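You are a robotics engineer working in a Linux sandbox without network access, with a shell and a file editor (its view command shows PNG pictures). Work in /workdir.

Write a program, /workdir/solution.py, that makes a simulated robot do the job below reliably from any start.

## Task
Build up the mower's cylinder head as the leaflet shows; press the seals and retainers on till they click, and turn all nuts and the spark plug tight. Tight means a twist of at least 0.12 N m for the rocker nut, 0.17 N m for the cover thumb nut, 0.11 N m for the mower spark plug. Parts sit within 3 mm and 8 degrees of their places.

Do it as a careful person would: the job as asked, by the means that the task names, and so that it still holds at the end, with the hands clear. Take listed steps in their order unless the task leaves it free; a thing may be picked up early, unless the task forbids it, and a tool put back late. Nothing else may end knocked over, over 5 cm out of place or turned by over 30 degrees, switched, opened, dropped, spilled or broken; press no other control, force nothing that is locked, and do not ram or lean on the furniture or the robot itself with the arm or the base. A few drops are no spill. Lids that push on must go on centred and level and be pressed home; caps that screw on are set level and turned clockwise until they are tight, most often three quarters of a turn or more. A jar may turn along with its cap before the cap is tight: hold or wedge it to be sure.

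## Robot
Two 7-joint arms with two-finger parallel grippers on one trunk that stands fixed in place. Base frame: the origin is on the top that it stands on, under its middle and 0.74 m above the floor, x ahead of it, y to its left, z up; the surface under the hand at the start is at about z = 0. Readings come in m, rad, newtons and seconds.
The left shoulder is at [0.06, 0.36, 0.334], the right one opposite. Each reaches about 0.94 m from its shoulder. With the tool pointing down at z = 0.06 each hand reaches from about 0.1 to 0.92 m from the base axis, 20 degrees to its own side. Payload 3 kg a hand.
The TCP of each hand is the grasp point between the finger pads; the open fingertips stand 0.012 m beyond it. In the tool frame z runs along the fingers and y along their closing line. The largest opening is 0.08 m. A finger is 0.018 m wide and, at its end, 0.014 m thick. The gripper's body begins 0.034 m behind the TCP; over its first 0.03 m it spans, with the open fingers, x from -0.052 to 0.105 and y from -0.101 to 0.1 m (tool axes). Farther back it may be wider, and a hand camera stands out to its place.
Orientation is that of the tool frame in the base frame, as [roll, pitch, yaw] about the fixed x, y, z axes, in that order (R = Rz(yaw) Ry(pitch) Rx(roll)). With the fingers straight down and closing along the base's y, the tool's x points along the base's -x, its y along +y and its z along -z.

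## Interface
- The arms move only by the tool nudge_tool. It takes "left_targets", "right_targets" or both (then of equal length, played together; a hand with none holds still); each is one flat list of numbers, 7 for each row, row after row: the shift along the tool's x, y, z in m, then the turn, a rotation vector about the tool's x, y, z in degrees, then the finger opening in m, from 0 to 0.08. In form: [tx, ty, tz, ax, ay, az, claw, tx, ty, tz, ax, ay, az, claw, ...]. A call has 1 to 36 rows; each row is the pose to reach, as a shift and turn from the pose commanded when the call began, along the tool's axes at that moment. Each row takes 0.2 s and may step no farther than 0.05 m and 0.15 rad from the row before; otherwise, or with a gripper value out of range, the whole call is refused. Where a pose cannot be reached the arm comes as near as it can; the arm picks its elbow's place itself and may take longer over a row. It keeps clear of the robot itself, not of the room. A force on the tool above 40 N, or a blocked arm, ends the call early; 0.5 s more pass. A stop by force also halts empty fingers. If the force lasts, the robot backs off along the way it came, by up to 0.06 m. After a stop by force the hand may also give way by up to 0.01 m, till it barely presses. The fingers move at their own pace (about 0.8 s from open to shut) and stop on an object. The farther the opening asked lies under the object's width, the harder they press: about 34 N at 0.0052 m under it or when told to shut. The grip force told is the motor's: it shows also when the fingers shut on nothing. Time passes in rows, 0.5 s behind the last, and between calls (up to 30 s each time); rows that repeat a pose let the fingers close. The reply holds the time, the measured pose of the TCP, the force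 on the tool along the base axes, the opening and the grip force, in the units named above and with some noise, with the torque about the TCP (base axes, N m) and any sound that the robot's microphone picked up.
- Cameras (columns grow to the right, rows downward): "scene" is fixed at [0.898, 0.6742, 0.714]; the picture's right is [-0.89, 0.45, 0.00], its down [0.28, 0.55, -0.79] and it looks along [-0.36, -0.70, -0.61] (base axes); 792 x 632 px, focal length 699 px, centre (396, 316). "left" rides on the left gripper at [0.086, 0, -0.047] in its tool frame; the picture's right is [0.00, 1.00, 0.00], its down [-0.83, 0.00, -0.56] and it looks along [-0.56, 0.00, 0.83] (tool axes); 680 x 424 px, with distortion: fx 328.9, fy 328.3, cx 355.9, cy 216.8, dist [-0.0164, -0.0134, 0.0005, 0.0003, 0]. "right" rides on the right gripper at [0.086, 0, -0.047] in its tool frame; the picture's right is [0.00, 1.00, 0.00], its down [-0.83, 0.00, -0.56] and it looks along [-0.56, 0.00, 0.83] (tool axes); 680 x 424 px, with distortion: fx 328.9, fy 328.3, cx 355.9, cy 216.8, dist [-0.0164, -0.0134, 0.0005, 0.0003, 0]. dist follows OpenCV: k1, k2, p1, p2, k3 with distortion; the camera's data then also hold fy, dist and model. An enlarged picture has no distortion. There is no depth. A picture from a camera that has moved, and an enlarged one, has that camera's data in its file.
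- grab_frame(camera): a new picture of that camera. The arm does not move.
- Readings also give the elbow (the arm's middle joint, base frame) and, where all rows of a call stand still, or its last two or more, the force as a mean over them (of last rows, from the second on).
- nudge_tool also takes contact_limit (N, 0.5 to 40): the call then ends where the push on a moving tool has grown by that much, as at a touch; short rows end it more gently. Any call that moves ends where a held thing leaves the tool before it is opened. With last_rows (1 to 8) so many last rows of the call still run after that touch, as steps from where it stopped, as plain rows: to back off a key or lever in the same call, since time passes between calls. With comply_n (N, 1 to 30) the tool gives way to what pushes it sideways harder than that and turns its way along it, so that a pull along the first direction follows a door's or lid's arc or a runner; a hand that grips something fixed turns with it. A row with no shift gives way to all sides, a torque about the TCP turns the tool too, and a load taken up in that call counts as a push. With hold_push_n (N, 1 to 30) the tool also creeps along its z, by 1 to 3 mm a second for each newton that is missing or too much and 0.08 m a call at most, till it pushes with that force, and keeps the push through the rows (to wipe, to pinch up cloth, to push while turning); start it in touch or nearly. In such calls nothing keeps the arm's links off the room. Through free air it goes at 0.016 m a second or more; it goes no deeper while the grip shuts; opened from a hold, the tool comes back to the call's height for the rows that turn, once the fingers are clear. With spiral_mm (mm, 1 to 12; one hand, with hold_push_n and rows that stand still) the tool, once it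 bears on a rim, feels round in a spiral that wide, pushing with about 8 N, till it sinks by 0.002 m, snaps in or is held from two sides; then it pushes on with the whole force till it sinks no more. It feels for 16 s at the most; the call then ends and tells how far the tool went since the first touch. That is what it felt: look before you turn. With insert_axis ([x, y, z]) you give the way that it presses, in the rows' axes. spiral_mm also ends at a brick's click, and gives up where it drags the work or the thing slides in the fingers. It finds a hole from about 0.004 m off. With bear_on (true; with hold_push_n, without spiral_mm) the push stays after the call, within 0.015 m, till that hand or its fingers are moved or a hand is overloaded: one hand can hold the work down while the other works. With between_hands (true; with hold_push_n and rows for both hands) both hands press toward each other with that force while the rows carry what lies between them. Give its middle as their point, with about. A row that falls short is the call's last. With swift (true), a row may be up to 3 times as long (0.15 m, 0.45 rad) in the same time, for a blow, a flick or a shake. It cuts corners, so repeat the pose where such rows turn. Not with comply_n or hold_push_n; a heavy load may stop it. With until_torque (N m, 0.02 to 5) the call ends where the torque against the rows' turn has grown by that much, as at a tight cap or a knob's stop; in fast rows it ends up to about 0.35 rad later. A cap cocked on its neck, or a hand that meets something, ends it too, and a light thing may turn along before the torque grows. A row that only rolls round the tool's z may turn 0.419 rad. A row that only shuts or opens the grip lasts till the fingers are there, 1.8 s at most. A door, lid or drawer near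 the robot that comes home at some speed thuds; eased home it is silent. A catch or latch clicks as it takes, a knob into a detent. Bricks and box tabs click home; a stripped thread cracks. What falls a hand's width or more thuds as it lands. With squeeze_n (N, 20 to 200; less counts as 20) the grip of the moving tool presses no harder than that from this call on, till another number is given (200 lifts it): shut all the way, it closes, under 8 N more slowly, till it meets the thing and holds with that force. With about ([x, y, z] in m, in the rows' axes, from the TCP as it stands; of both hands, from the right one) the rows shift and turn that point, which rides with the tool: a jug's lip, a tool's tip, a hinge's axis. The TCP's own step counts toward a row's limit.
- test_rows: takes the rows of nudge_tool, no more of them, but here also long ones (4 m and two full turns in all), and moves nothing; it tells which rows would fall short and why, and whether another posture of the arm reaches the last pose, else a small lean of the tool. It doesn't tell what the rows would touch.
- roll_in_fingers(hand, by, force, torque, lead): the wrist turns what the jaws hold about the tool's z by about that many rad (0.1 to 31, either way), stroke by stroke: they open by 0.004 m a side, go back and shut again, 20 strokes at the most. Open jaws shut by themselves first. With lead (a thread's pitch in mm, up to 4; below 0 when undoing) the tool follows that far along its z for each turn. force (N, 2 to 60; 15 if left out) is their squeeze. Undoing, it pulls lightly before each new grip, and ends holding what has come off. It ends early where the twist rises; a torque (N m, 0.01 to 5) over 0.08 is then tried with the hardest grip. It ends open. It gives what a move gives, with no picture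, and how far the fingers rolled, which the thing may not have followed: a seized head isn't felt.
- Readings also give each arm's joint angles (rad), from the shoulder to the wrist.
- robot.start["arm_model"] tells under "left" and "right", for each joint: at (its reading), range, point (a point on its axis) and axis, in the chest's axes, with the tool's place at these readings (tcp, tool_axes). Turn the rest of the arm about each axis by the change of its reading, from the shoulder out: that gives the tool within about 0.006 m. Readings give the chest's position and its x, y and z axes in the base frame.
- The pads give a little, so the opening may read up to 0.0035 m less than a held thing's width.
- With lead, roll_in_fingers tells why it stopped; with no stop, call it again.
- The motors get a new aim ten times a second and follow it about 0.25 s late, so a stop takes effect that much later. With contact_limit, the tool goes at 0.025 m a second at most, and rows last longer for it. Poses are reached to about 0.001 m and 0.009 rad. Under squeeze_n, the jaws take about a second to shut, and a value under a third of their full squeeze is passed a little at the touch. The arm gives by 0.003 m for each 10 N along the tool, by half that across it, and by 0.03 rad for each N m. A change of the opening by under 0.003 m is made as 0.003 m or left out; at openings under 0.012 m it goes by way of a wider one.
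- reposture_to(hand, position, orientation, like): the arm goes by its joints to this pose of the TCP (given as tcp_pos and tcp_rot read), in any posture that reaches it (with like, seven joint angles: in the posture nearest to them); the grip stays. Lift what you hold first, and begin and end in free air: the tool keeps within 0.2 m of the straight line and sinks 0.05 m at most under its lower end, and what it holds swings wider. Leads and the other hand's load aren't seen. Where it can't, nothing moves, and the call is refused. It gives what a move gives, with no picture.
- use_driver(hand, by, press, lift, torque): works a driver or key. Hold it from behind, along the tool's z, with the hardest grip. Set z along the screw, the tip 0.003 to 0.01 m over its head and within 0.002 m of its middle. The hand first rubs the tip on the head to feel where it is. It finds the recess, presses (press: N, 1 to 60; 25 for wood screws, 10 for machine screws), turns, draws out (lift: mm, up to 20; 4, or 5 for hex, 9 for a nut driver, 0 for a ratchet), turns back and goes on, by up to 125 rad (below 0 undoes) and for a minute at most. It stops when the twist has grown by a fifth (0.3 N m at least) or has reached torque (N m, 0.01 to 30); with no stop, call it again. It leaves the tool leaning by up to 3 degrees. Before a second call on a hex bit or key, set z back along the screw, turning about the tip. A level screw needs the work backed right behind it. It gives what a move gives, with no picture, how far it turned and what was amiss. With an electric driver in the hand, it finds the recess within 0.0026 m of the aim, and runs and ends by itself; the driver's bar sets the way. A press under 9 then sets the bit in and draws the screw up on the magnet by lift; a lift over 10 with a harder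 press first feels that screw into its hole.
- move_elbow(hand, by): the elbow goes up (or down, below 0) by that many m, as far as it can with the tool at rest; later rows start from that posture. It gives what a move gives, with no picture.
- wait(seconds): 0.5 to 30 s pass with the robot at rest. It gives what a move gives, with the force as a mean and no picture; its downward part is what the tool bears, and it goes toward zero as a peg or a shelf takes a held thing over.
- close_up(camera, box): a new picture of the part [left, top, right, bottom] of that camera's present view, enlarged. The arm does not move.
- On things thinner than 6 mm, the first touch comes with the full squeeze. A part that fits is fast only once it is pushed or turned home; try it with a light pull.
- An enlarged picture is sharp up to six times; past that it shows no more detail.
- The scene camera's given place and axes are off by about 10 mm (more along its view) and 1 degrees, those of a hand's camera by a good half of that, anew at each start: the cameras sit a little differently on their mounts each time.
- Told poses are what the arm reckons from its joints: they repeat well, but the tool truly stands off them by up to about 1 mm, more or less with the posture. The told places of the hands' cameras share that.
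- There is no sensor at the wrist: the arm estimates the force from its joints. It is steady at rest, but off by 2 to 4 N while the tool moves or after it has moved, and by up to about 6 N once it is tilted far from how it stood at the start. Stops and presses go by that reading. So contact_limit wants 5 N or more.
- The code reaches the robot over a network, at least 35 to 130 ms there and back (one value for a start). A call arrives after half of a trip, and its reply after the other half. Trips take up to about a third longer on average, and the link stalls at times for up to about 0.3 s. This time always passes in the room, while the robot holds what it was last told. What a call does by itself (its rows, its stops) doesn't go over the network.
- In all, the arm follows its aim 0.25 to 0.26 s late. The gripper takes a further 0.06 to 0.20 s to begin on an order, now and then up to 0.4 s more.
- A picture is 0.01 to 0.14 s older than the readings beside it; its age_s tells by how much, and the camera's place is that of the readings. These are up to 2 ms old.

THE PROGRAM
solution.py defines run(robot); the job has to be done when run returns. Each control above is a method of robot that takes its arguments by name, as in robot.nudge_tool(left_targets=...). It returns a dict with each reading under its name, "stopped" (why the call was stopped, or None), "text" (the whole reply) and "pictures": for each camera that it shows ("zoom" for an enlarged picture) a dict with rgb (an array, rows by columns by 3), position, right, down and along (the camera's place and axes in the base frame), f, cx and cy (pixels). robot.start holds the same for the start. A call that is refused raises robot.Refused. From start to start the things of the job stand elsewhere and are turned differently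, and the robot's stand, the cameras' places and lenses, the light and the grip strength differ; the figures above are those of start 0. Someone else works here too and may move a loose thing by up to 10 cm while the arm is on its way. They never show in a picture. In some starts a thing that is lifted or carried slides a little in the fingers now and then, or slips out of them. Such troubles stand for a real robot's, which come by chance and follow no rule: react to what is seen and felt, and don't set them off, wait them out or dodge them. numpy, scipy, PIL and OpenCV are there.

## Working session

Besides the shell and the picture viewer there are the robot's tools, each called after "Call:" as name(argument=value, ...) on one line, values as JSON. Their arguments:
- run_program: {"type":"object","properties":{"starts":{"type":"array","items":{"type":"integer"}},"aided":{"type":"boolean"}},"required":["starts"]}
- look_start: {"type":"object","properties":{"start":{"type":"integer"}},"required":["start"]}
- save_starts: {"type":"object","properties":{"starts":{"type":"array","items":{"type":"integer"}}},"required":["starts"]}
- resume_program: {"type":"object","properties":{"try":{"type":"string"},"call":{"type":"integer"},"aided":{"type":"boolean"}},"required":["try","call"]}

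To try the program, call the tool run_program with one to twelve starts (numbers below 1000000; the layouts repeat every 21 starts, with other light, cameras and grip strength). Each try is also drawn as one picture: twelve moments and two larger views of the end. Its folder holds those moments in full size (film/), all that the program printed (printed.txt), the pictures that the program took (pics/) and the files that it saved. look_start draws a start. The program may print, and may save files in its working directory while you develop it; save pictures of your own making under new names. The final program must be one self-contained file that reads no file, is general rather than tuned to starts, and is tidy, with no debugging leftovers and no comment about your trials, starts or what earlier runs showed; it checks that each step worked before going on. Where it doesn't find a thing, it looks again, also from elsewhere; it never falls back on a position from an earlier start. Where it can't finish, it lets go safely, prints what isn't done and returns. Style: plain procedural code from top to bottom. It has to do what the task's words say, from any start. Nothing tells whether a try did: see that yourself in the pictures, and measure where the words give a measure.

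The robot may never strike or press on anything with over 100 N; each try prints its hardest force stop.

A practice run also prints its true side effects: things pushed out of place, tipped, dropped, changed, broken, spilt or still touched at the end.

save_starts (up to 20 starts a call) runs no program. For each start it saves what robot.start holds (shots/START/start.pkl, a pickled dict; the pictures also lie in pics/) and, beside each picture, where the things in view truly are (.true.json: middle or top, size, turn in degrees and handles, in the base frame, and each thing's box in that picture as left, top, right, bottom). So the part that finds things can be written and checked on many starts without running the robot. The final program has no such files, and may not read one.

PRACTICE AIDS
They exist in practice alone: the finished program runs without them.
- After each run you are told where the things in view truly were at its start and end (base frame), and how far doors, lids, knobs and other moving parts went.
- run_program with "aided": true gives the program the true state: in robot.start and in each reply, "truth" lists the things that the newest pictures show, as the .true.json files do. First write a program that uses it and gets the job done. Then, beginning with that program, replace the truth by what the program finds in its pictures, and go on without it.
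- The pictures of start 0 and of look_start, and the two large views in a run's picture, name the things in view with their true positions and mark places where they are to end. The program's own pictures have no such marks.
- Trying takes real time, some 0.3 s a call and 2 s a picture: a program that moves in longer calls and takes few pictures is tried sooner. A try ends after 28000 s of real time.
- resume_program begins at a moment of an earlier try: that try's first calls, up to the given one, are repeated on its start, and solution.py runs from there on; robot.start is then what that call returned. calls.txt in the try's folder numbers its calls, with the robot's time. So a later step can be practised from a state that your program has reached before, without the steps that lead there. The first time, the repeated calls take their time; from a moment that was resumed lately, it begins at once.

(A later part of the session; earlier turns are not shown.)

Call:
run_program(starts=[264,265,266,267,268,269,270,271,273,274,275,276], aided=true)

```text
start 264: the program ran to its end; ended at 1325 s after 654 calls; force stops 0; side effects: none; picture: runs/035_start264/film.png
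truly, at the start (base frame, m): valve spring middle [0.556, 0.05, 0.015], turned 67.0 degrees; pushrod middle [0.318, 0.258, 0.055], turned 57.0 degrees; rocker arm middle [0.633, 0.243, 0.01], turned 87.0 degrees; valve spring middle [0.441, 0.167, 0.015], turned 66.0 degrees; pushrod middle [0.341, 0.293, 0.055], turned 57.0 degrees; rocker arm middle [0.541, 0.354, 0.01], turned 76.0 degrees; guide plate middle [0.627, -0.045, 0.01], turned 79.0 degrees; cork gasket middle [0.402, -0.364, 0.018], turned 96.0 degrees; rocker cover middle [0.573, -0.371, 0.049], turned 79.0 degrees; stem seal middle [0.573, 0.102, 0.006], turned 56.0 degrees; spring retainer middle [0.393, 0.093, 0.005], turned 86.0 degrees; rocker nut middle [0.552, 0.169, 0.008], turned 93.0 degrees; cover thumb nut middle [0.568, -0.128, 0.016], turned 101.0 degrees; stem seal middle [0.662, 0.148, 0.006], turned 115.0 degrees; spring retainer middle [0.505, 0.125, 0.005], turned 96.0 degrees; rocker nut middle [0.501, 0.253, 0.008], turned 88.0 degrees
truly, at the end (base frame, m): cork gasket middle [0.415, -0.06, 0.087], turned 90.0 degrees; rocker cover middle [0.415, -0.059, 0.137], turned 90.0 degrees; cover thumb nut middle [0.415, -0.14, 0.109], turned 20.0 degrees; mower spark plug middle [0.509, -0.06, 0.084], turned 115.0 degrees; ribbed board middle [0.402, -0.364, 0.008], turned 96.0 degrees; drilled block middle [0.346, 0.301, 0.018], turned 57.0 degrees
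The cylinder head is built up.

start 265: the program ran to its end; ended at 1394 s after 668 calls; force stops 1, the hardest at 40 N; side effects: none; picture: runs/035_start265/film.png
truly, at the start (base frame, m): valve spring middle [0.462, 0.095, 0.015], turned 94.0 degrees; pushrod middle [0.355, 0.265, 0.055], turned 63.0 degrees; rocker arm middle [0.563, 0.223, 0.01], turned 63.0 degrees; valve spring middle [0.564, 0.149, 0.015], turned 115.0 degrees; pushrod middle [0.374, 0.302, 0.055], turned 63.0 degrees; rocker arm middle [0.593, 0.326, 0.01], turned 106.0 degrees; guide plate middle [0.643, -0.024, 0.01], turned 98.0 degrees; cork gasket middle [0.381, -0.334, 0.018], turned 93.0 degrees; rocker cover middle [0.587, -0.418, 0.049], turned 84.0 degrees; stem seal middle [0.537, 0.027, 0.006], turned 79.0 degrees; spring retainer middle [0.53, 0.072, 0.005], turned 95.0 degrees; rocker nut middle [0.474, 0.252, 0.008], turned 72.0 degrees; cover thumb nut middle [0.592, -0.132, 0.016], turned 66.0 degrees; stem seal middle [0.569, 0.092, 0.006], turned 70.0 degrees; spring retainer middle [0.496, 0.163, 0.005], turned 96.0 degrees; rocker nut middle [0.508, 0.292, 0.008], turned 87.0 degrees
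truly, at the end (base frame, m): cork gasket middle [0.415, -0.06, 0.087], turned 90.0 degrees; rocker cover middle [0.415, -0.059, 0.137], turned 90.0 degrees; cover thumb nut middle [0.415, 0.02, 0.109], turned 55.0 degrees; cover thumb nut middle [0.415, -0.14, 0.109], turned 53.0 degrees; mower spark plug middle [0.509, -0.06, 0.084], turned 130.0 degrees; ribbed board middle [0.381, -0.334, 0.008], turned 93.0 degrees; drilled block middle [0.378, 0.311, 0.018], turned 63.0 degrees
The cylinder head is built up.

start 266: the program ran to its end; ended at 1404 s after 642 calls; force stops 2, the hardest at 40 N; side effects: none; picture: runs/035_start266/film.png
truly, at the start (base frame, m): valve spring middle [0.567, 0.215, 0.015], turned 110.0 degrees; pushrod middle [0.335, 0.296, 0.055], turned 95.0 degrees; rocker arm middle [0.562, 0.309, 0.01], turned 80.0 degrees; valve spring middle [0.535, 0.152, 0.015], turned 104.0 degrees; pushrod middle [0.331, 0.338, 0.055], turned 95.0 degrees; rocker arm middle [0.607, 0.426, 0.01], turned 78.0 degrees; guide plate middle [0.576, 0.027, 0.01], turned 70.0 degrees; cork gasket middle [0.423, -0.271, 0.018], turned 103.0 degrees; rocker cover middle [0.598, -0.275, 0.049], turned 101.0 degrees; stem seal middle [0.573, 0.112, 0.006], turned 80.0 degrees; spring retainer middle [0.621, 0.162, 0.005], turned 70.0 degrees; rocker nut middle [0.507, 0.353, 0.008], turned 68.0 degrees; cover thumb nut middle [0.5, -0.137, 0.016], turned 91.0 degrees; stem seal middle [0.613, 0.237, 0.006], turned 65.0 degrees; spring retainer middle [0.398, 0.161, 0.005], turned 113.0 degrees; rocker nut middle [0.424, 0.439, 0.008], turned 58.0 degrees
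truly, at the end (base frame, m): cork gasket middle [0.415, 0.04, 0.087], turned -90.0 degrees; rocker cover middle [0.416, 0.041, 0.137], turned 90.0 degrees; cover thumb nut middle [0.415, -0.04, 0.109], turned 44.0 degrees; cover thumb nut middle [0.415, 0.12, 0.109], turned 78.0 degrees; mower spark plug middle [0.509, 0.04, 0.084], turned 160.0 degrees; drilled block middle [0.329, 0.347, 0.018], turned 95.0 degrees; ribbed board middle [0.423, -0.271, 0.008], turned 103.0 degrees
The cylinder head is built up.

start 267: the program ran to its end; ended at 1263 s after 629 calls; force stops 1, the hardest at 40 N; side effects: none; picture: runs/035_start267/film.png
truly, at the start (base frame, m): valve spring middle [0.518, 0.257, 0.015], turned 110.0 degrees; pushrod middle [0.315, 0.389, 0.055], turned 117.0 degrees; rocker arm middle [0.601, 0.416, 0.01], turned 98.0 degrees; valve spring middle [0.548, 0.316, 0.015], turned 87.0 degrees; pushrod middle [0.296, 0.426, 0.055], turned 117.0 degrees; rocker arm middle [0.563, 0.542, 0.01], turned 115.0 degrees; guide plate middle [0.61, 0.228, 0.01], turned 105.0 degrees; cork gasket middle [0.41, -0.17, 0.018], turned 90.0 degrees; rocker cover middle [0.579, -0.212, 0.049], turned 72.0 degrees; stem seal middle [0.586, 0.32, 0.006], turned 99.0 degrees; spring retainer middle [0.414, 0.3, 0.005], turned 102.0 degrees; rocker nut middle [0.58, 0.362, 0.008], turned 115.0 degrees; cover thumb nut middle [0.596, 0.104, 0.016], turned 67.0 degrees; stem seal middle [0.534, 0.422, 0.006], turned 72.0 degrees; spring retainer middle [0.51, 0.372, 0.005], turned 62.0 degrees; rocker nut middle [0.437, 0.532, 0.008], turned 127.0 degrees
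truly, at the end (base frame, m): cork gasket middle [0.415, 0.139, 0.087], turned 90.0 degrees; rocker cover middle [0.415, 0.141, 0.137], turned 90.0 degrees; cover thumb nut middle [0.415, 0.22, 0.109], turned 34.0 degrees; cover thumb nut middle [0.415, 0.06, 0.109], turned 20.0 degrees; mower spark plug middle [0.509, 0.14, 0.084], turned 160.0 degrees; drilled block middle [0.291, 0.434, 0.018], turned 117.0 degrees
The cylinder head is built up.

start 268: the program ran to its end; ended at 1370 s after 675 calls; force stops 1, the hardest at 40 N; side effects: none; picture: runs/035_start268/film.png
truly, at the start (base frame, m): valve spring middle [0.567, 0.095, 0.015], turned 98.0 degrees; pushrod middle [0.398, 0.154, 0.055], turned 85.0 degrees; rocker arm middle [0.623, 0.222, 0.01], turned 68.0 degrees; valve spring middle [0.556, 0.151, 0.015], turned 93.0 degrees; pushrod middle [0.401, 0.196, 0.055], turned 85.0 degrees; rocker arm middle [0.482, 0.357, 0.01], turned 133.0 degrees; guide plate middle [0.651, -0.042, 0.01], turned 97.0 degrees; cork gasket middle [0.402, -0.275, 0.018], turned 110.0 degrees; rocker cover middle [0.605, -0.394, 0.049], turned 97.0 degrees; stem seal middle [0.635, 0.101, 0.006], turned 111.0 degrees; spring retainer middle [0.507, 0.081, 0.005], turned 108.0 degrees; rocker nut middle [0.522, 0.263, 0.008], turned 65.0 degrees; cover thumb nut middle [0.545, -0.149, 0.016], turned 58.0 degrees; stem seal middle [0.51, 0.187, 0.006], turned 57.0 degrees; spring retainer middle [0.468, 0.15, 0.005], turned 108.0 degrees; rocker nut middle [0.335, 0.184, 0.008], turned 127.0 degrees
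truly, at the end (base frame, m): cork gasket middle [0.415, -0.061, 0.087], turned 89.0 degrees; rocker cover middle [0.415, -0.059, 0.137], turned 90.0 degrees; cover thumb nut middle [0.415, 0.02, 0.109], turned 151.0 degrees; mower spark plug middle [0.509, -0.06, 0.084], turned 170.0 degrees; ribbed board middle [0.402, -0.275, 0.008], turned 110.0 degrees
Setback in fitting the seal: the seal is no longer where it was.
The cylinder head is built up.

start 269: the program ran to its end; ended at 1653 s after 795 calls; force stops 0; side effects: none; picture: runs/035_start269/film.png
truly, at the start (base frame, m): valve spring middle [0.665, 0.038, 0.015], turned 76.0 degrees; pushrod middle [0.414, 0.164, 0.055], turned 115.0 degrees; rocker arm middle [0.549, 0.229, 0.01], turned 56.0 degrees; valve spring middle [0.546, 0.116, 0.015], turned 80.0 degrees; pushrod middle [0.397, 0.202, 0.055], turned 115.0 degrees; rocker arm middle [0.588, 0.335, 0.01], turned 97.0 degrees; guide plate middle [0.562, -0.018, 0.01], turned 95.0 degrees; cork gasket middle [0.317, -0.377, 0.018], turned 111.0 degrees; rocker cover middle [0.569, -0.419, 0.049], turned 89.0 degrees; stem seal middle [0.534, 0.158, 0.006], turned 77.0 degrees; spring retainer middle [0.513, 0.072, 0.005], turned 82.0 degrees; rocker nut middle [0.476, 0.214, 0.008], turned 93.0 degrees; cover thumb nut middle [0.552, -0.128, 0.016], turned 101.0 degrees; stem seal middle [0.655, 0.18, 0.006], turned 90.0 degrees; spring retainer middle [0.479, 0.143, 0.005], turned 87.0 degrees; rocker nut middle [0.572, 0.165, 0.008], turned 105.0 degrees
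truly, at the end (base frame, m): cork gasket middle [0.415, -0.061, 0.087], turned 90.0 degrees; rocker cover middle [0.416, -0.059, 0.137], turned 90.0 degrees; cover thumb nut middle [0.415, -0.14, 0.109], turned 88.0 degrees; cover thumb nut middle [0.415, 0.02, 0.109], turned 73.0 degrees; mower spark plug middle [0.509, -0.06, 0.084], turned -160.0 degrees; ribbed board middle [0.317, -0.377, 0.008], turned 111.0 degrees
Setback in fitting the spring: stopped in row 10 (left hand): the held thing left the tool.
Setback in fitting the rocker: the rocker is not in the hand.
Setback in fitting the rocker: the rocker is not in the hand.
The cylinder head is built up.

start 270: the program ran to its end; ended at 1579 s after 785 calls; force stops 0; side effects: none; picture: runs/035_start270/film.png
truly, at the start (base frame, m): valve spring middle [0.634, 0.142, 0.015], turned 122.0 degrees; pushrod middle [0.252, 0.218, 0.055], turned 105.0 degrees; rocker arm middle [0.567, 0.339, 0.01], turned 106.0 degrees; valve spring middle [0.586, 0.286, 0.015], turned 55.0 degrees; pushrod middle [0.242, 0.259, 0.055], turned 105.0 degrees; rocker arm middle [0.577, 0.438, 0.01], turned 68.0 degrees; guide plate middle [0.594, -0.017, 0.01], turned 73.0 degrees; cork gasket middle [0.395, -0.313, 0.018], turned 86.0 degrees; rocker cover middle [0.56, -0.331, 0.049], turned 88.0 degrees; stem seal middle [0.57, 0.225, 0.006], turned 53.0 degrees; spring retainer middle [0.482, 0.218, 0.005], turned 89.0 degrees; rocker nut middle [0.427, 0.376, 0.008], turned 76.0 degrees; cover thumb nut middle [0.521, -0.122, 0.016], turned 67.0 degrees; stem seal middle [0.653, 0.184, 0.006], turned 66.0 degrees; spring retainer middle [0.432, 0.159, 0.005], turned 66.0 degrees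; rocker nut middle [0.475, 0.407, 0.008], turned 68.0 degrees
truly, at the end (base frame, m): cork gasket middle [0.415, 0.039, 0.087], turned 90.0 degrees; rocker cover middle [0.415, 0.041, 0.137], turned 90.0 degrees; cover thumb nut middle [0.415, 0.12, 0.109], turned 40.0 degrees; mower spark plug middle [0.509, 0.04, 0.084], turned 130.0 degrees; ribbed board middle [0.395, -0.313, 0.008], turned 86.0 degrees
Setback in fitting the spring: stopped in row 9 (left hand): the held thing left the tool.
Setback in fitting the spring: the spring is not in the hand.
The cylinder head is built up.

start 271: the program ran to its end; ended at 1379 s after 645 calls; force stops 0; side effects: none; picture: runs/035_start271/film.png
truly, at the start (base frame, m): valve spring middle [0.443, 0.062, 0.015], turned 118.0 degrees; pushrod middle [0.389, 0.133, 0.055], turned 81.0 degrees; rocker arm middle [0.584, 0.234, 0.01], turned 84.0 degrees; valve spring middle [0.567, 0.07, 0.015], turned 59.0 degrees; pushrod middle [0.396, 0.175, 0.055], turned 81.0 degrees; rocker arm middle [0.484, 0.356, 0.01], turned 126.0 degrees; guide plate middle [0.636, -0.005, 0.01], turned 90.0 degrees; cork gasket middle [0.399, -0.247, 0.018], turned 96.0 degrees; rocker cover middle [0.591, -0.368, 0.049], turned 86.0 degrees; stem seal middle [0.623, 0.057, 0.006], turned 91.0 degrees; spring retainer middle [0.482, 0.107, 0.005], turned 83.0 degrees; rocker nut middle [0.521, 0.255, 0.008], turned 100.0 degrees; cover thumb nut middle [0.506, -0.222, 0.016], turned 83.0 degrees; stem seal middle [0.59, 0.166, 0.006], turned 104.0 degrees; spring retainer middle [0.541, 0.159, 0.005], turned 72.0 degrees; rocker nut middle [0.541, 0.298, 0.008], turned 80.0 degrees
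truly, at the end (base frame, m): cork gasket middle [0.415, -0.061, 0.087], turned 90.0 degrees; rocker cover middle [0.415, -0.059, 0.137], turned 90.0 degrees; cover thumb nut middle [0.415, -0.14, 0.109], turned 43.0 degrees; cover thumb nut middle [0.415, 0.02, 0.109], turned 122.0 degrees; mower spark plug middle [0.509, -0.06, 0.084], turned 171.0 degrees
The cylinder head is built up.

start 273: the program ran to its end; ended at 1297 s after 631 calls; force stops 3, the hardest at 40 N; side effects: none; picture: runs/035_start273/film.png
truly, at the start (base frame, m): valve spring middle [0.571, 0.022, 0.015], turned 83.0 degrees; pushrod middle [0.403, 0.285, 0.055], turned 108.0 degrees; rocker arm middle [0.619, 0.23, 0.01], turned 62.0 degrees; valve spring middle [0.453, 0.072, 0.015], turned 70.0 degrees; pushrod middle [0.39, 0.324, 0.055], turned 108.0 degrees; rocker arm middle [0.621, 0.295, 0.01], turned 77.0 degrees; guide plate middle [0.642, -0.02, 0.01], turned 99.0 degrees; cork gasket middle [0.311, -0.337, 0.018], turned 101.0 degrees; rocker cover middle [0.598, -0.407, 0.049], turned 104.0 degrees; stem seal middle [0.66, 0.133, 0.006], turned 95.0 degrees; spring retainer middle [0.377, 0.154, 0.005], turned 66.0 degrees; rocker nut middle [0.365, 0.206, 0.008], turned 77.0 degrees; cover thumb nut middle [0.66, -0.236, 0.016], turned 109.0 degrees; stem seal middle [0.671, 0.066, 0.006], turned 78.0 degrees; spring retainer middle [0.515, 0.083, 0.005], turned 119.0 degrees; rocker nut middle [0.482, 0.183, 0.008], turned 67.0 degrees
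truly, at the end (base frame, m): cork gasket middle [0.414, -0.061, 0.087], turned 90.0 degrees; rocker cover middle [0.416, -0.059, 0.137], turned 90.0 degrees; cover thumb nut middle [0.415, -0.14, 0.109], turned 76.0 degrees; cover thumb nut middle [0.415, 0.02, 0.109], turned 41.0 degrees; mower spark plug middle [0.509, -0.06, 0.084], turned 170.0 degrees; drilled block middle [0.386, 0.333, 0.018], turned 108.0 degrees; ribbed board middle [0.311, -0.337, 0.008], turned 101.0 degrees
The cylinder head is built up.

start 274: the program ran to its end; ended at 1595 s after 788 calls; force stops 0; side effects: none; picture: runs/035_start274/film.png
truly, at the start (base frame, m): valve spring middle [0.592, 0.129, 0.015], turned 84.0 degrees; pushrod middle [0.393, 0.287, 0.055], turned 100.0 degrees; rocker arm middle [0.628, 0.331, 0.01], turned 61.0 degrees; valve spring middle [0.549, 0.298, 0.015], turned 97.0 degrees; pushrod middle [0.385, 0.329, 0.055], turned 100.0 degrees; rocker arm middle [0.519, 0.447, 0.01], turned 104.0 degrees; guide plate middle [0.628, 0.051, 0.01], turned 56.0 degrees; cork gasket middle [0.408, -0.306, 0.018], turned 96.0 degrees; rocker cover middle [0.567, -0.257, 0.049], turned 89.0 degrees; stem seal middle [0.649, 0.148, 0.006], turned 62.0 degrees; spring retainer middle [0.528, 0.183, 0.005], turned 114.0 degrees; rocker nut middle [0.408, 0.226, 0.008], turned 74.0 degrees; cover thumb nut middle [0.62, -0.108, 0.016], turned 93.0 degrees; stem seal middle [0.661, 0.223, 0.006], turned 124.0 degrees; spring retainer middle [0.494, 0.245, 0.005], turned 56.0 degrees; rocker nut middle [0.468, 0.292, 0.008], turned 117.0 degrees
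truly, at the end (base frame, m): cork gasket middle [0.416, 0.039, 0.087], turned 90.0 degrees; rocker cover middle [0.415, 0.041, 0.137], turned -90.0 degrees; cover thumb nut middle [0.415, -0.04, 0.109], turned 32.0 degrees; cover thumb nut middle [0.415, 0.12, 0.109], turned 33.0 degrees; mower spark plug middle [0.509, 0.04, 0.084], turned 170.0 degrees; drilled block middle [0.383, 0.338, 0.018], turned 100.0 degrees; ribbed board middle [0.408, -0.306, 0.008], turned 96.0 degrees
Setback in fitting the seal: the seal is no longer where it was.
Setback in fitting the rocker: the rocker is not in the hand.
Setback in fitting the rocker: the fingers did not close on the rocker.
Setback in fitting the rocker: stopped in row 7 (left hand): the held thing left the tool.
The cylinder head is built up.

start 275: the program ran to its end; ended at 1431 s after 676 calls; force stops 0; side effects: none; picture: runs/035_start275/film.png
truly, at the start (base frame, m): valve spring middle [0.556, 0.104, 0.015], turned 85.0 degrees; pushrod middle [0.232, 0.251, 0.055], turned 65.0 degrees; rocker arm middle [0.642, 0.314, 0.01], turned 90.0 degrees; valve spring middle [0.45, 0.162, 0.015], turned 82.0 degrees; pushrod middle [0.25, 0.289, 0.055], turned 65.0 degrees; rocker arm middle [0.548, 0.332, 0.01], turned 80.0 degrees; guide plate middle [0.639, 0.049, 0.01], turned 111.0 degrees; cork gasket middle [0.422, -0.308, 0.018], turned 100.0 degrees; rocker cover middle [0.597, -0.269, 0.049], turned 104.0 degrees; stem seal middle [0.64, 0.181, 0.006], turned 99.0 degrees; spring retainer middle [0.496, 0.154, 0.005], turned 126.0 degrees; rocker nut middle [0.342, 0.274, 0.008], turned 108.0 degrees; cover thumb nut middle [0.618, -0.03, 0.016], turned 109.0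 degrees; stem seal middle [0.546, 0.182, 0.006], turned 92.0 degrees; spring retainer middle [0.535, 0.275, 0.005], turned 67.0 degrees; rocker nut middle [0.514, 0.378, 0.008], turned 51.0 degrees
truly, at the end (base frame, m): cork gasket middle [0.415, 0.04, 0.087], turned -90.0 degrees; rocker cover middle [0.415, 0.04, 0.137], turned 90.0 degrees; cover thumb nut middle [0.415, 0.12, 0.109], turned 77.0 degrees; cover thumb nut middle [0.415, -0.04, 0.109], turned 33.0 degrees; mower spark plug middle [0.509, 0.04, 0.084], turned 121.0 degrees; ribbed board middle [0.422, -0.308, 0.008], turned 100.0 degrees
The cylinder head is built up.

start 276: the program ran to its end; ended at 1347 s after 656 calls; force stops 0; side effects: none; picture: runs/035_start276/film.png
truly, at the start (base frame, m): valve spring middle [0.454, 0.292, 0.015], turned 81.0 degrees; pushrod middle [0.364, 0.28, 0.055], turned 81.0 degrees; rocker arm middle [0.566, 0.309, 0.01], turned 105.0 degrees; valve spring middle [0.582, 0.257, 0.015], turned 104.0 degrees; pushrod middle [0.371, 0.321, 0.055], turned 81.0 degrees; rocker arm middle [0.457, 0.456, 0.01], turned 115.0 degrees; guide plate middle [0.575, 0.051, 0.01], turned 114.0 degrees; cork gasket middle [0.41, -0.27, 0.018], turned 90.0 degrees; rocker cover middle [0.585, -0.26, 0.049], turned 115.0 degrees; stem seal middle [0.563, 0.123, 0.006], turned 118.0 degrees; spring retainer middle [0.638, 0.146, 0.005], turned 72.0 degrees; rocker nut middle [0.449, 0.234, 0.008], turned 91.0 degrees; cover thumb nut middle [0.548, -0.067, 0.016], turned 62.0 degrees; stem seal middle [0.496, 0.156, 0.006], turned 57.0 degrees; spring retainer middle [0.519, 0.213, 0.005], turned 61.0 degrees; rocker nut middle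 [0.516, 0.378, 0.008], turned 87.0 degrees
truly, at the end (base frame, m): cork gasket middle [0.415, 0.04, 0.087], turned 90.0 degrees; rocker cover middle [0.415, 0.041, 0.137], turned 90.0 degrees; cover thumb nut middle [0.415, 0.12, 0.109], turned 23.0 degrees; mower spark plug middle [0.509, 0.04, 0.084], turned 150.0 degrees; drilled block middle [0.372, 0.331, 0.018], turned 81.0 degrees; ribbed board middle [0.41, -0.27, 0.008], turned 90.0 degrees
The cylinder head is built up.
```

```bash
cd /workdir; cp -r src src_v7; ls; ls runs | tail -20; grep '  !' runs/035_*/log.txt | cut -c1-220 | head -60
```

```text
E27.pkl
F23.pkl
F24.pkl
L34.pkl
R12.pkl
__pycache__
brief.py
build.py
build.sh
cal.pkl
cal0.py
cal1.py
cal2.py
calls.py
chat.py
crop.py
cstat.py
dev.py
devrun.py
dims.py
e1.py
e2.py
ed.py
exp1.py
exp2.py
exp3.py
exp4.py
exp5.py
exp6.py
exprun.py
final.py
geo.py
harness.py
kin.py
m1.txt
m2.txt
mock.py
mont.py
picm.py
picr.py
pics
pr.sh
prog.py
r1.txt
r2.txt
raw.py
replay.py
runs
shots
showfit.py
showlog.py
slides.py
snap.py
snaps
solution.py
src
src_v1
src_v2
src_v3
src_v4
src_v5
src_v6
src_v7
start0
swiv.py
t1.py
t10.py
t11.py
t12.py
t13.py
t14.py
t15.py
t16.py
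t17.py
t18.py
t19.py
t2.py
t20.py
t21.py
t21_1.txt
t21_2.txt
t21b.py
t22.py
t22b.py
t23.py
t24.py
t25.py
t26.py
t27.py
t28.py
t29.py
t3.py
t30.py
t31.py
t32.py
t33.py
t34.py
t35.py
t36.py
t37.py
t38.py
t39.py
t4.py
t40.py
t5.py
t6.py
t7.py
t8.py
t9.py
vis.py
yawtrack.py
034_start235
034_start236
034_start237
034_start238
034_start239
034_start240
034_start241
034_start246
035_start264
035_start265
035_start266
035_start267
035_start268
035_start269
035_start270
035_start271
035_start273
035_start274
035_start275
035_start276
runs/035_start264/log.txt:  66    110   206   ! nudge_tool None stopped in row 3 (left hand): it sank and bears again, or is held from two sides; the commanded pose is now the measured one
runs/035_start264/log.txt:  76    120   220   ! nudge_tool snap None
runs/035_start264/log.txt: 106    159   286   ! nudge_tool snap None
runs/035_start264/log.txt: 171    246   430   ! nudge_tool snap None
runs/035_start264/log.txt: 201    280   486   ! nudge_tool snap None
runs/035_start264/log.txt: 343    527   889   ! nudge_tool None stopped in row 2 (left hand): the torque grew by the amount asked; the commanded pose is now the measured one
runs/035_start264/log.txt: 350    544   911   ! nudge_tool None stopped in row 2 (left hand): the torque grew by the amount asked; the commanded pose is now the measured one
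runs/035_start264/log.txt: 393    664  1084   ! nudge_tool None stopped in row 2 (left hand): the torque grew by the amount asked; the commanded pose is now the measured one
runs/035_start264/log.txt: 399    681  1106   ! nudge_tool None stopped in row 2 (left hand): the torque grew by the amount asked; the commanded pose is now the measured one
runs/035_start264/log.txt: 507    922  1469   ! nudge_tool None stopped in row 3 (right hand): the torque grew by the amount asked; the commanded pose is now the measured one
runs/035_start264/log.txt: 515    936  1508   ! nudge_tool None stopped in row 2 (right hand): the torque grew by the amount asked; the commanded pose is now the measured one
runs/035_start264/log.txt: 567   1090  1890   ! nudge_tool None stopped in row 2 (left hand): the torque grew by the amount asked; the commanded pose is now the measured one
runs/035_start264/log.txt: 575   1102  1913   ! nudge_tool None stopped in row 3 (left hand): the torque grew by the amount asked; the commanded pose is now the measured one
runs/035_start264/log.txt: 601   1143  1981   ! nudge_tool None stopped in row 3 (left hand): it sank and bears again, or is held from two sides; the commanded pose is now the measured one
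runs/035_start265/log.txt:  66    117   211   ! nudge_tool None stopped in row 3 (left hand): it sank and bears again, or is held from two sides; the commanded pose is now the measured one
runs/035_start265/log.txt:  78    129   226   ! nudge_tool snap None
runs/035_start265/log.txt: 121    256   459   ! nudge_tool None stopped in row 3 (left hand): it sank and bears again, or is held from two sides; the commanded pose is now the measured one
runs/035_start265/log.txt: 133    268   477   ! nudge_tool snap None
runs/035_start265/log.txt: 202    358   625   ! nudge_tool snap None
runs/035_start265/log.txt: 222    385   673   ! nudge_tool None stopped in row 3 (left hand): it sank and bears again, or is held from two sides; the commanded pose is now the measured one
runs/035_start265/log.txt: 231    394   690   ! nudge_tool snap None
runs/035_start265/log.txt: 362    622  1071   ! nudge_tool None stopped in row 2 (left hand): the torque grew by the amount asked; the commanded pose is now the measured one
runs/035_start265/log.txt: 370    640  1095   ! nudge_tool None stopped in row 2 (left hand): the torque grew by the amount asked; the commanded pose is now the measured one
runs/035_start265/log.txt: 424    768  1277   ! nudge_tool None stopped in row 2 (left hand): the torque grew by the amount asked; the commanded pose is now the measured one
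runs/035_start265/log.txt: 430    784  1295   ! nudge_tool None stopped in row 2 (left hand): the torque grew by the amount asked; the commanded pose is now the measured one
runs/035_start265/log.txt: 524    997  1604   ! nudge_tool None stopped in row 2 (right hand): the torque grew by the amount asked; the commanded pose is now the measured one
runs/035_start265/log.txt: 534   1012  1649   ! nudge_tool None stopped in row 2 (right hand): the torque grew by the amount asked; the commanded pose is now the measured one
runs/035_start265/log.txt: 539   1023  1689   ! nudge_tool None stopped in row 5 (right hand): the force on the tool passed its limit at 40 N (the readings are from after the stop); the commanded pose is now the measured
runs/035_start265/log.txt: 585   1167  2085   ! nudge_tool None stopped in row 2 (left hand): the torque grew by the amount asked; the commanded pose is now the measured one
runs/035_start265/log.txt: 595   1182  2117   ! nudge_tool None stopped in row 2 (left hand): the torque grew by the amount asked; the commanded pose is now the measured one
runs/035_start266/log.txt:  67    114   180   ! nudge_tool None stopped in row 3 (left hand): it sank and bears again, or is held from two sides; the commanded pose is now the measured one
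runs/035_start266/log.txt:  78    126   196   ! nudge_tool snap None
runs/035_start266/log.txt:  97    157   258   ! nudge_tool None stopped in row 3 (left hand): it sank and bears again, or is held from two sides; the commanded pose is now the measured one
runs/035_start266/log.txt: 107    167   272   ! nudge_tool snap None
runs/035_start266/log.txt: 169    257   415   ! nudge_tool snap stopped in row 2 (left hand): the force on the tool passed its limit at 40 N (the readings are from after the stop); the commanded pose is now the measured 
runs/035_start266/log.txt: 217    391   672   ! nudge_tool snap stopped in row 2 (left hand): the force on the tool passed its limit at 40 N (the readings are from after the stop); the commanded pose is now the measured 
runs/035_start266/log.txt: 352    637  1045   ! nudge_tool None stopped in row 2 (left hand): the torque grew by the amount asked; the commanded pose is now the measured one
runs/035_start266/log.txt: 358    653  1067   ! nudge_tool None stopped in row 2 (left hand): the torque grew by the amount asked; the commanded pose is now the measured one
runs/035_start266/log.txt: 404    776  1229   ! nudge_tool None stopped in row 2 (left hand): the torque grew by the amount asked; the commanded pose is now the measured one
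runs/035_start266/log.txt: 411    794  1248   ! nudge_tool None stopped in row 2 (left hand): the torque grew by the amount asked; the commanded pose is now the measured one
runs/035_start266/log.txt: 495   1001  1539   ! nudge_tool None stopped in row 6 (right hand): the torque grew by the amount asked; the commanded pose is now the measured one
runs/035_start266/log.txt: 506   1019  1583   ! nudge_tool None stopped in row 3 (right hand): the torque grew by the amount asked; the commanded pose is now the measured one
runs/035_start266/log.txt: 557   1174  1974   ! nudge_tool None stopped in row 3 (left hand): the torque grew by the amount asked; the commanded pose is now the measured one
runs/035_start266/log.txt: 565   1188  2004   ! nudge_tool None stopped in row 3 (left hand): the torque grew by the amount asked; the commanded pose is now the measured one
runs/035_start267/log.txt:  66    112   190   ! nudge_tool None stopped in row 3 (left hand): it sank and bears again, or is held from two sides; the commanded pose is now the measured one
runs/035_start267/log.txt:  75    122   203   ! nudge_tool snap None
runs/035_start267/log.txt: 105    158   268   ! nudge_tool snap None
runs/035_start267/log.txt: 161    235   401   ! nudge_tool snap stopped in row 5 (left hand): the force on the tool changed by as much as was asked; the commanded pose now lies on the row's line, as far along as the tool
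runs/035_start267/log.txt: 188    266   451   ! nudge_tool snap stopped in row 2 (left hand): the force on the tool passed its limit at 40 N (the readings are from after the stop); the commanded pose is now the measured 
runs/035_start267/log.txt: 318    487   827   ! nudge_tool None stopped in row 3 (left hand): the torque grew by the amount asked; the commanded pose is now the measured one
runs/035_start267/log.txt: 324    504   849   ! nudge_tool None stopped in row 2 (left hand): the torque grew by the amount asked; the commanded pose is now the measured one
runs/035_start267/log.txt: 366    620  1025   ! nudge_tool None stopped in row 2 (left hand): the torque grew by the amount asked; the commanded pose is now the measured one
runs/035_start267/log.txt: 373    637  1048   ! nudge_tool None stopped in row 2 (left hand): the torque grew by the amount asked; the commanded pose is now the measured one
runs/035_start267/log.txt: 477    868  1376   ! nudge_tool None stopped in row 2 (right hand): the torque grew by the amount asked; the commanded pose is now the measured one
runs/035_start267/log.txt: 486    882  1410   ! nudge_tool None stopped in row 4 (right hand): the torque grew by the amount asked; the commanded pose is now the measured one
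runs/035_start267/log.txt: 545   1039  1793   ! nudge_tool None stopped in row 3 (left hand): the torque grew by the amount asked; the commanded pose is now the measured one
runs/035_start267/log.txt: 557   1056  1821   ! nudge_tool None stopped in row 2 (left hand): the torque grew by the amount asked; the commanded pose is now the measured one
runs/035_start268/log.txt:  75    126   241   ! nudge_tool None stopped in row 3 (left hand): it sank and bears again, or is held from two sides; the commanded pose is now the measured one
runs/035_start268/log.txt:  85    136   259   ! nudge_tool snap None
runs/035_start268/log.txt: 116    175   328   ! nudge_tool snap None
```

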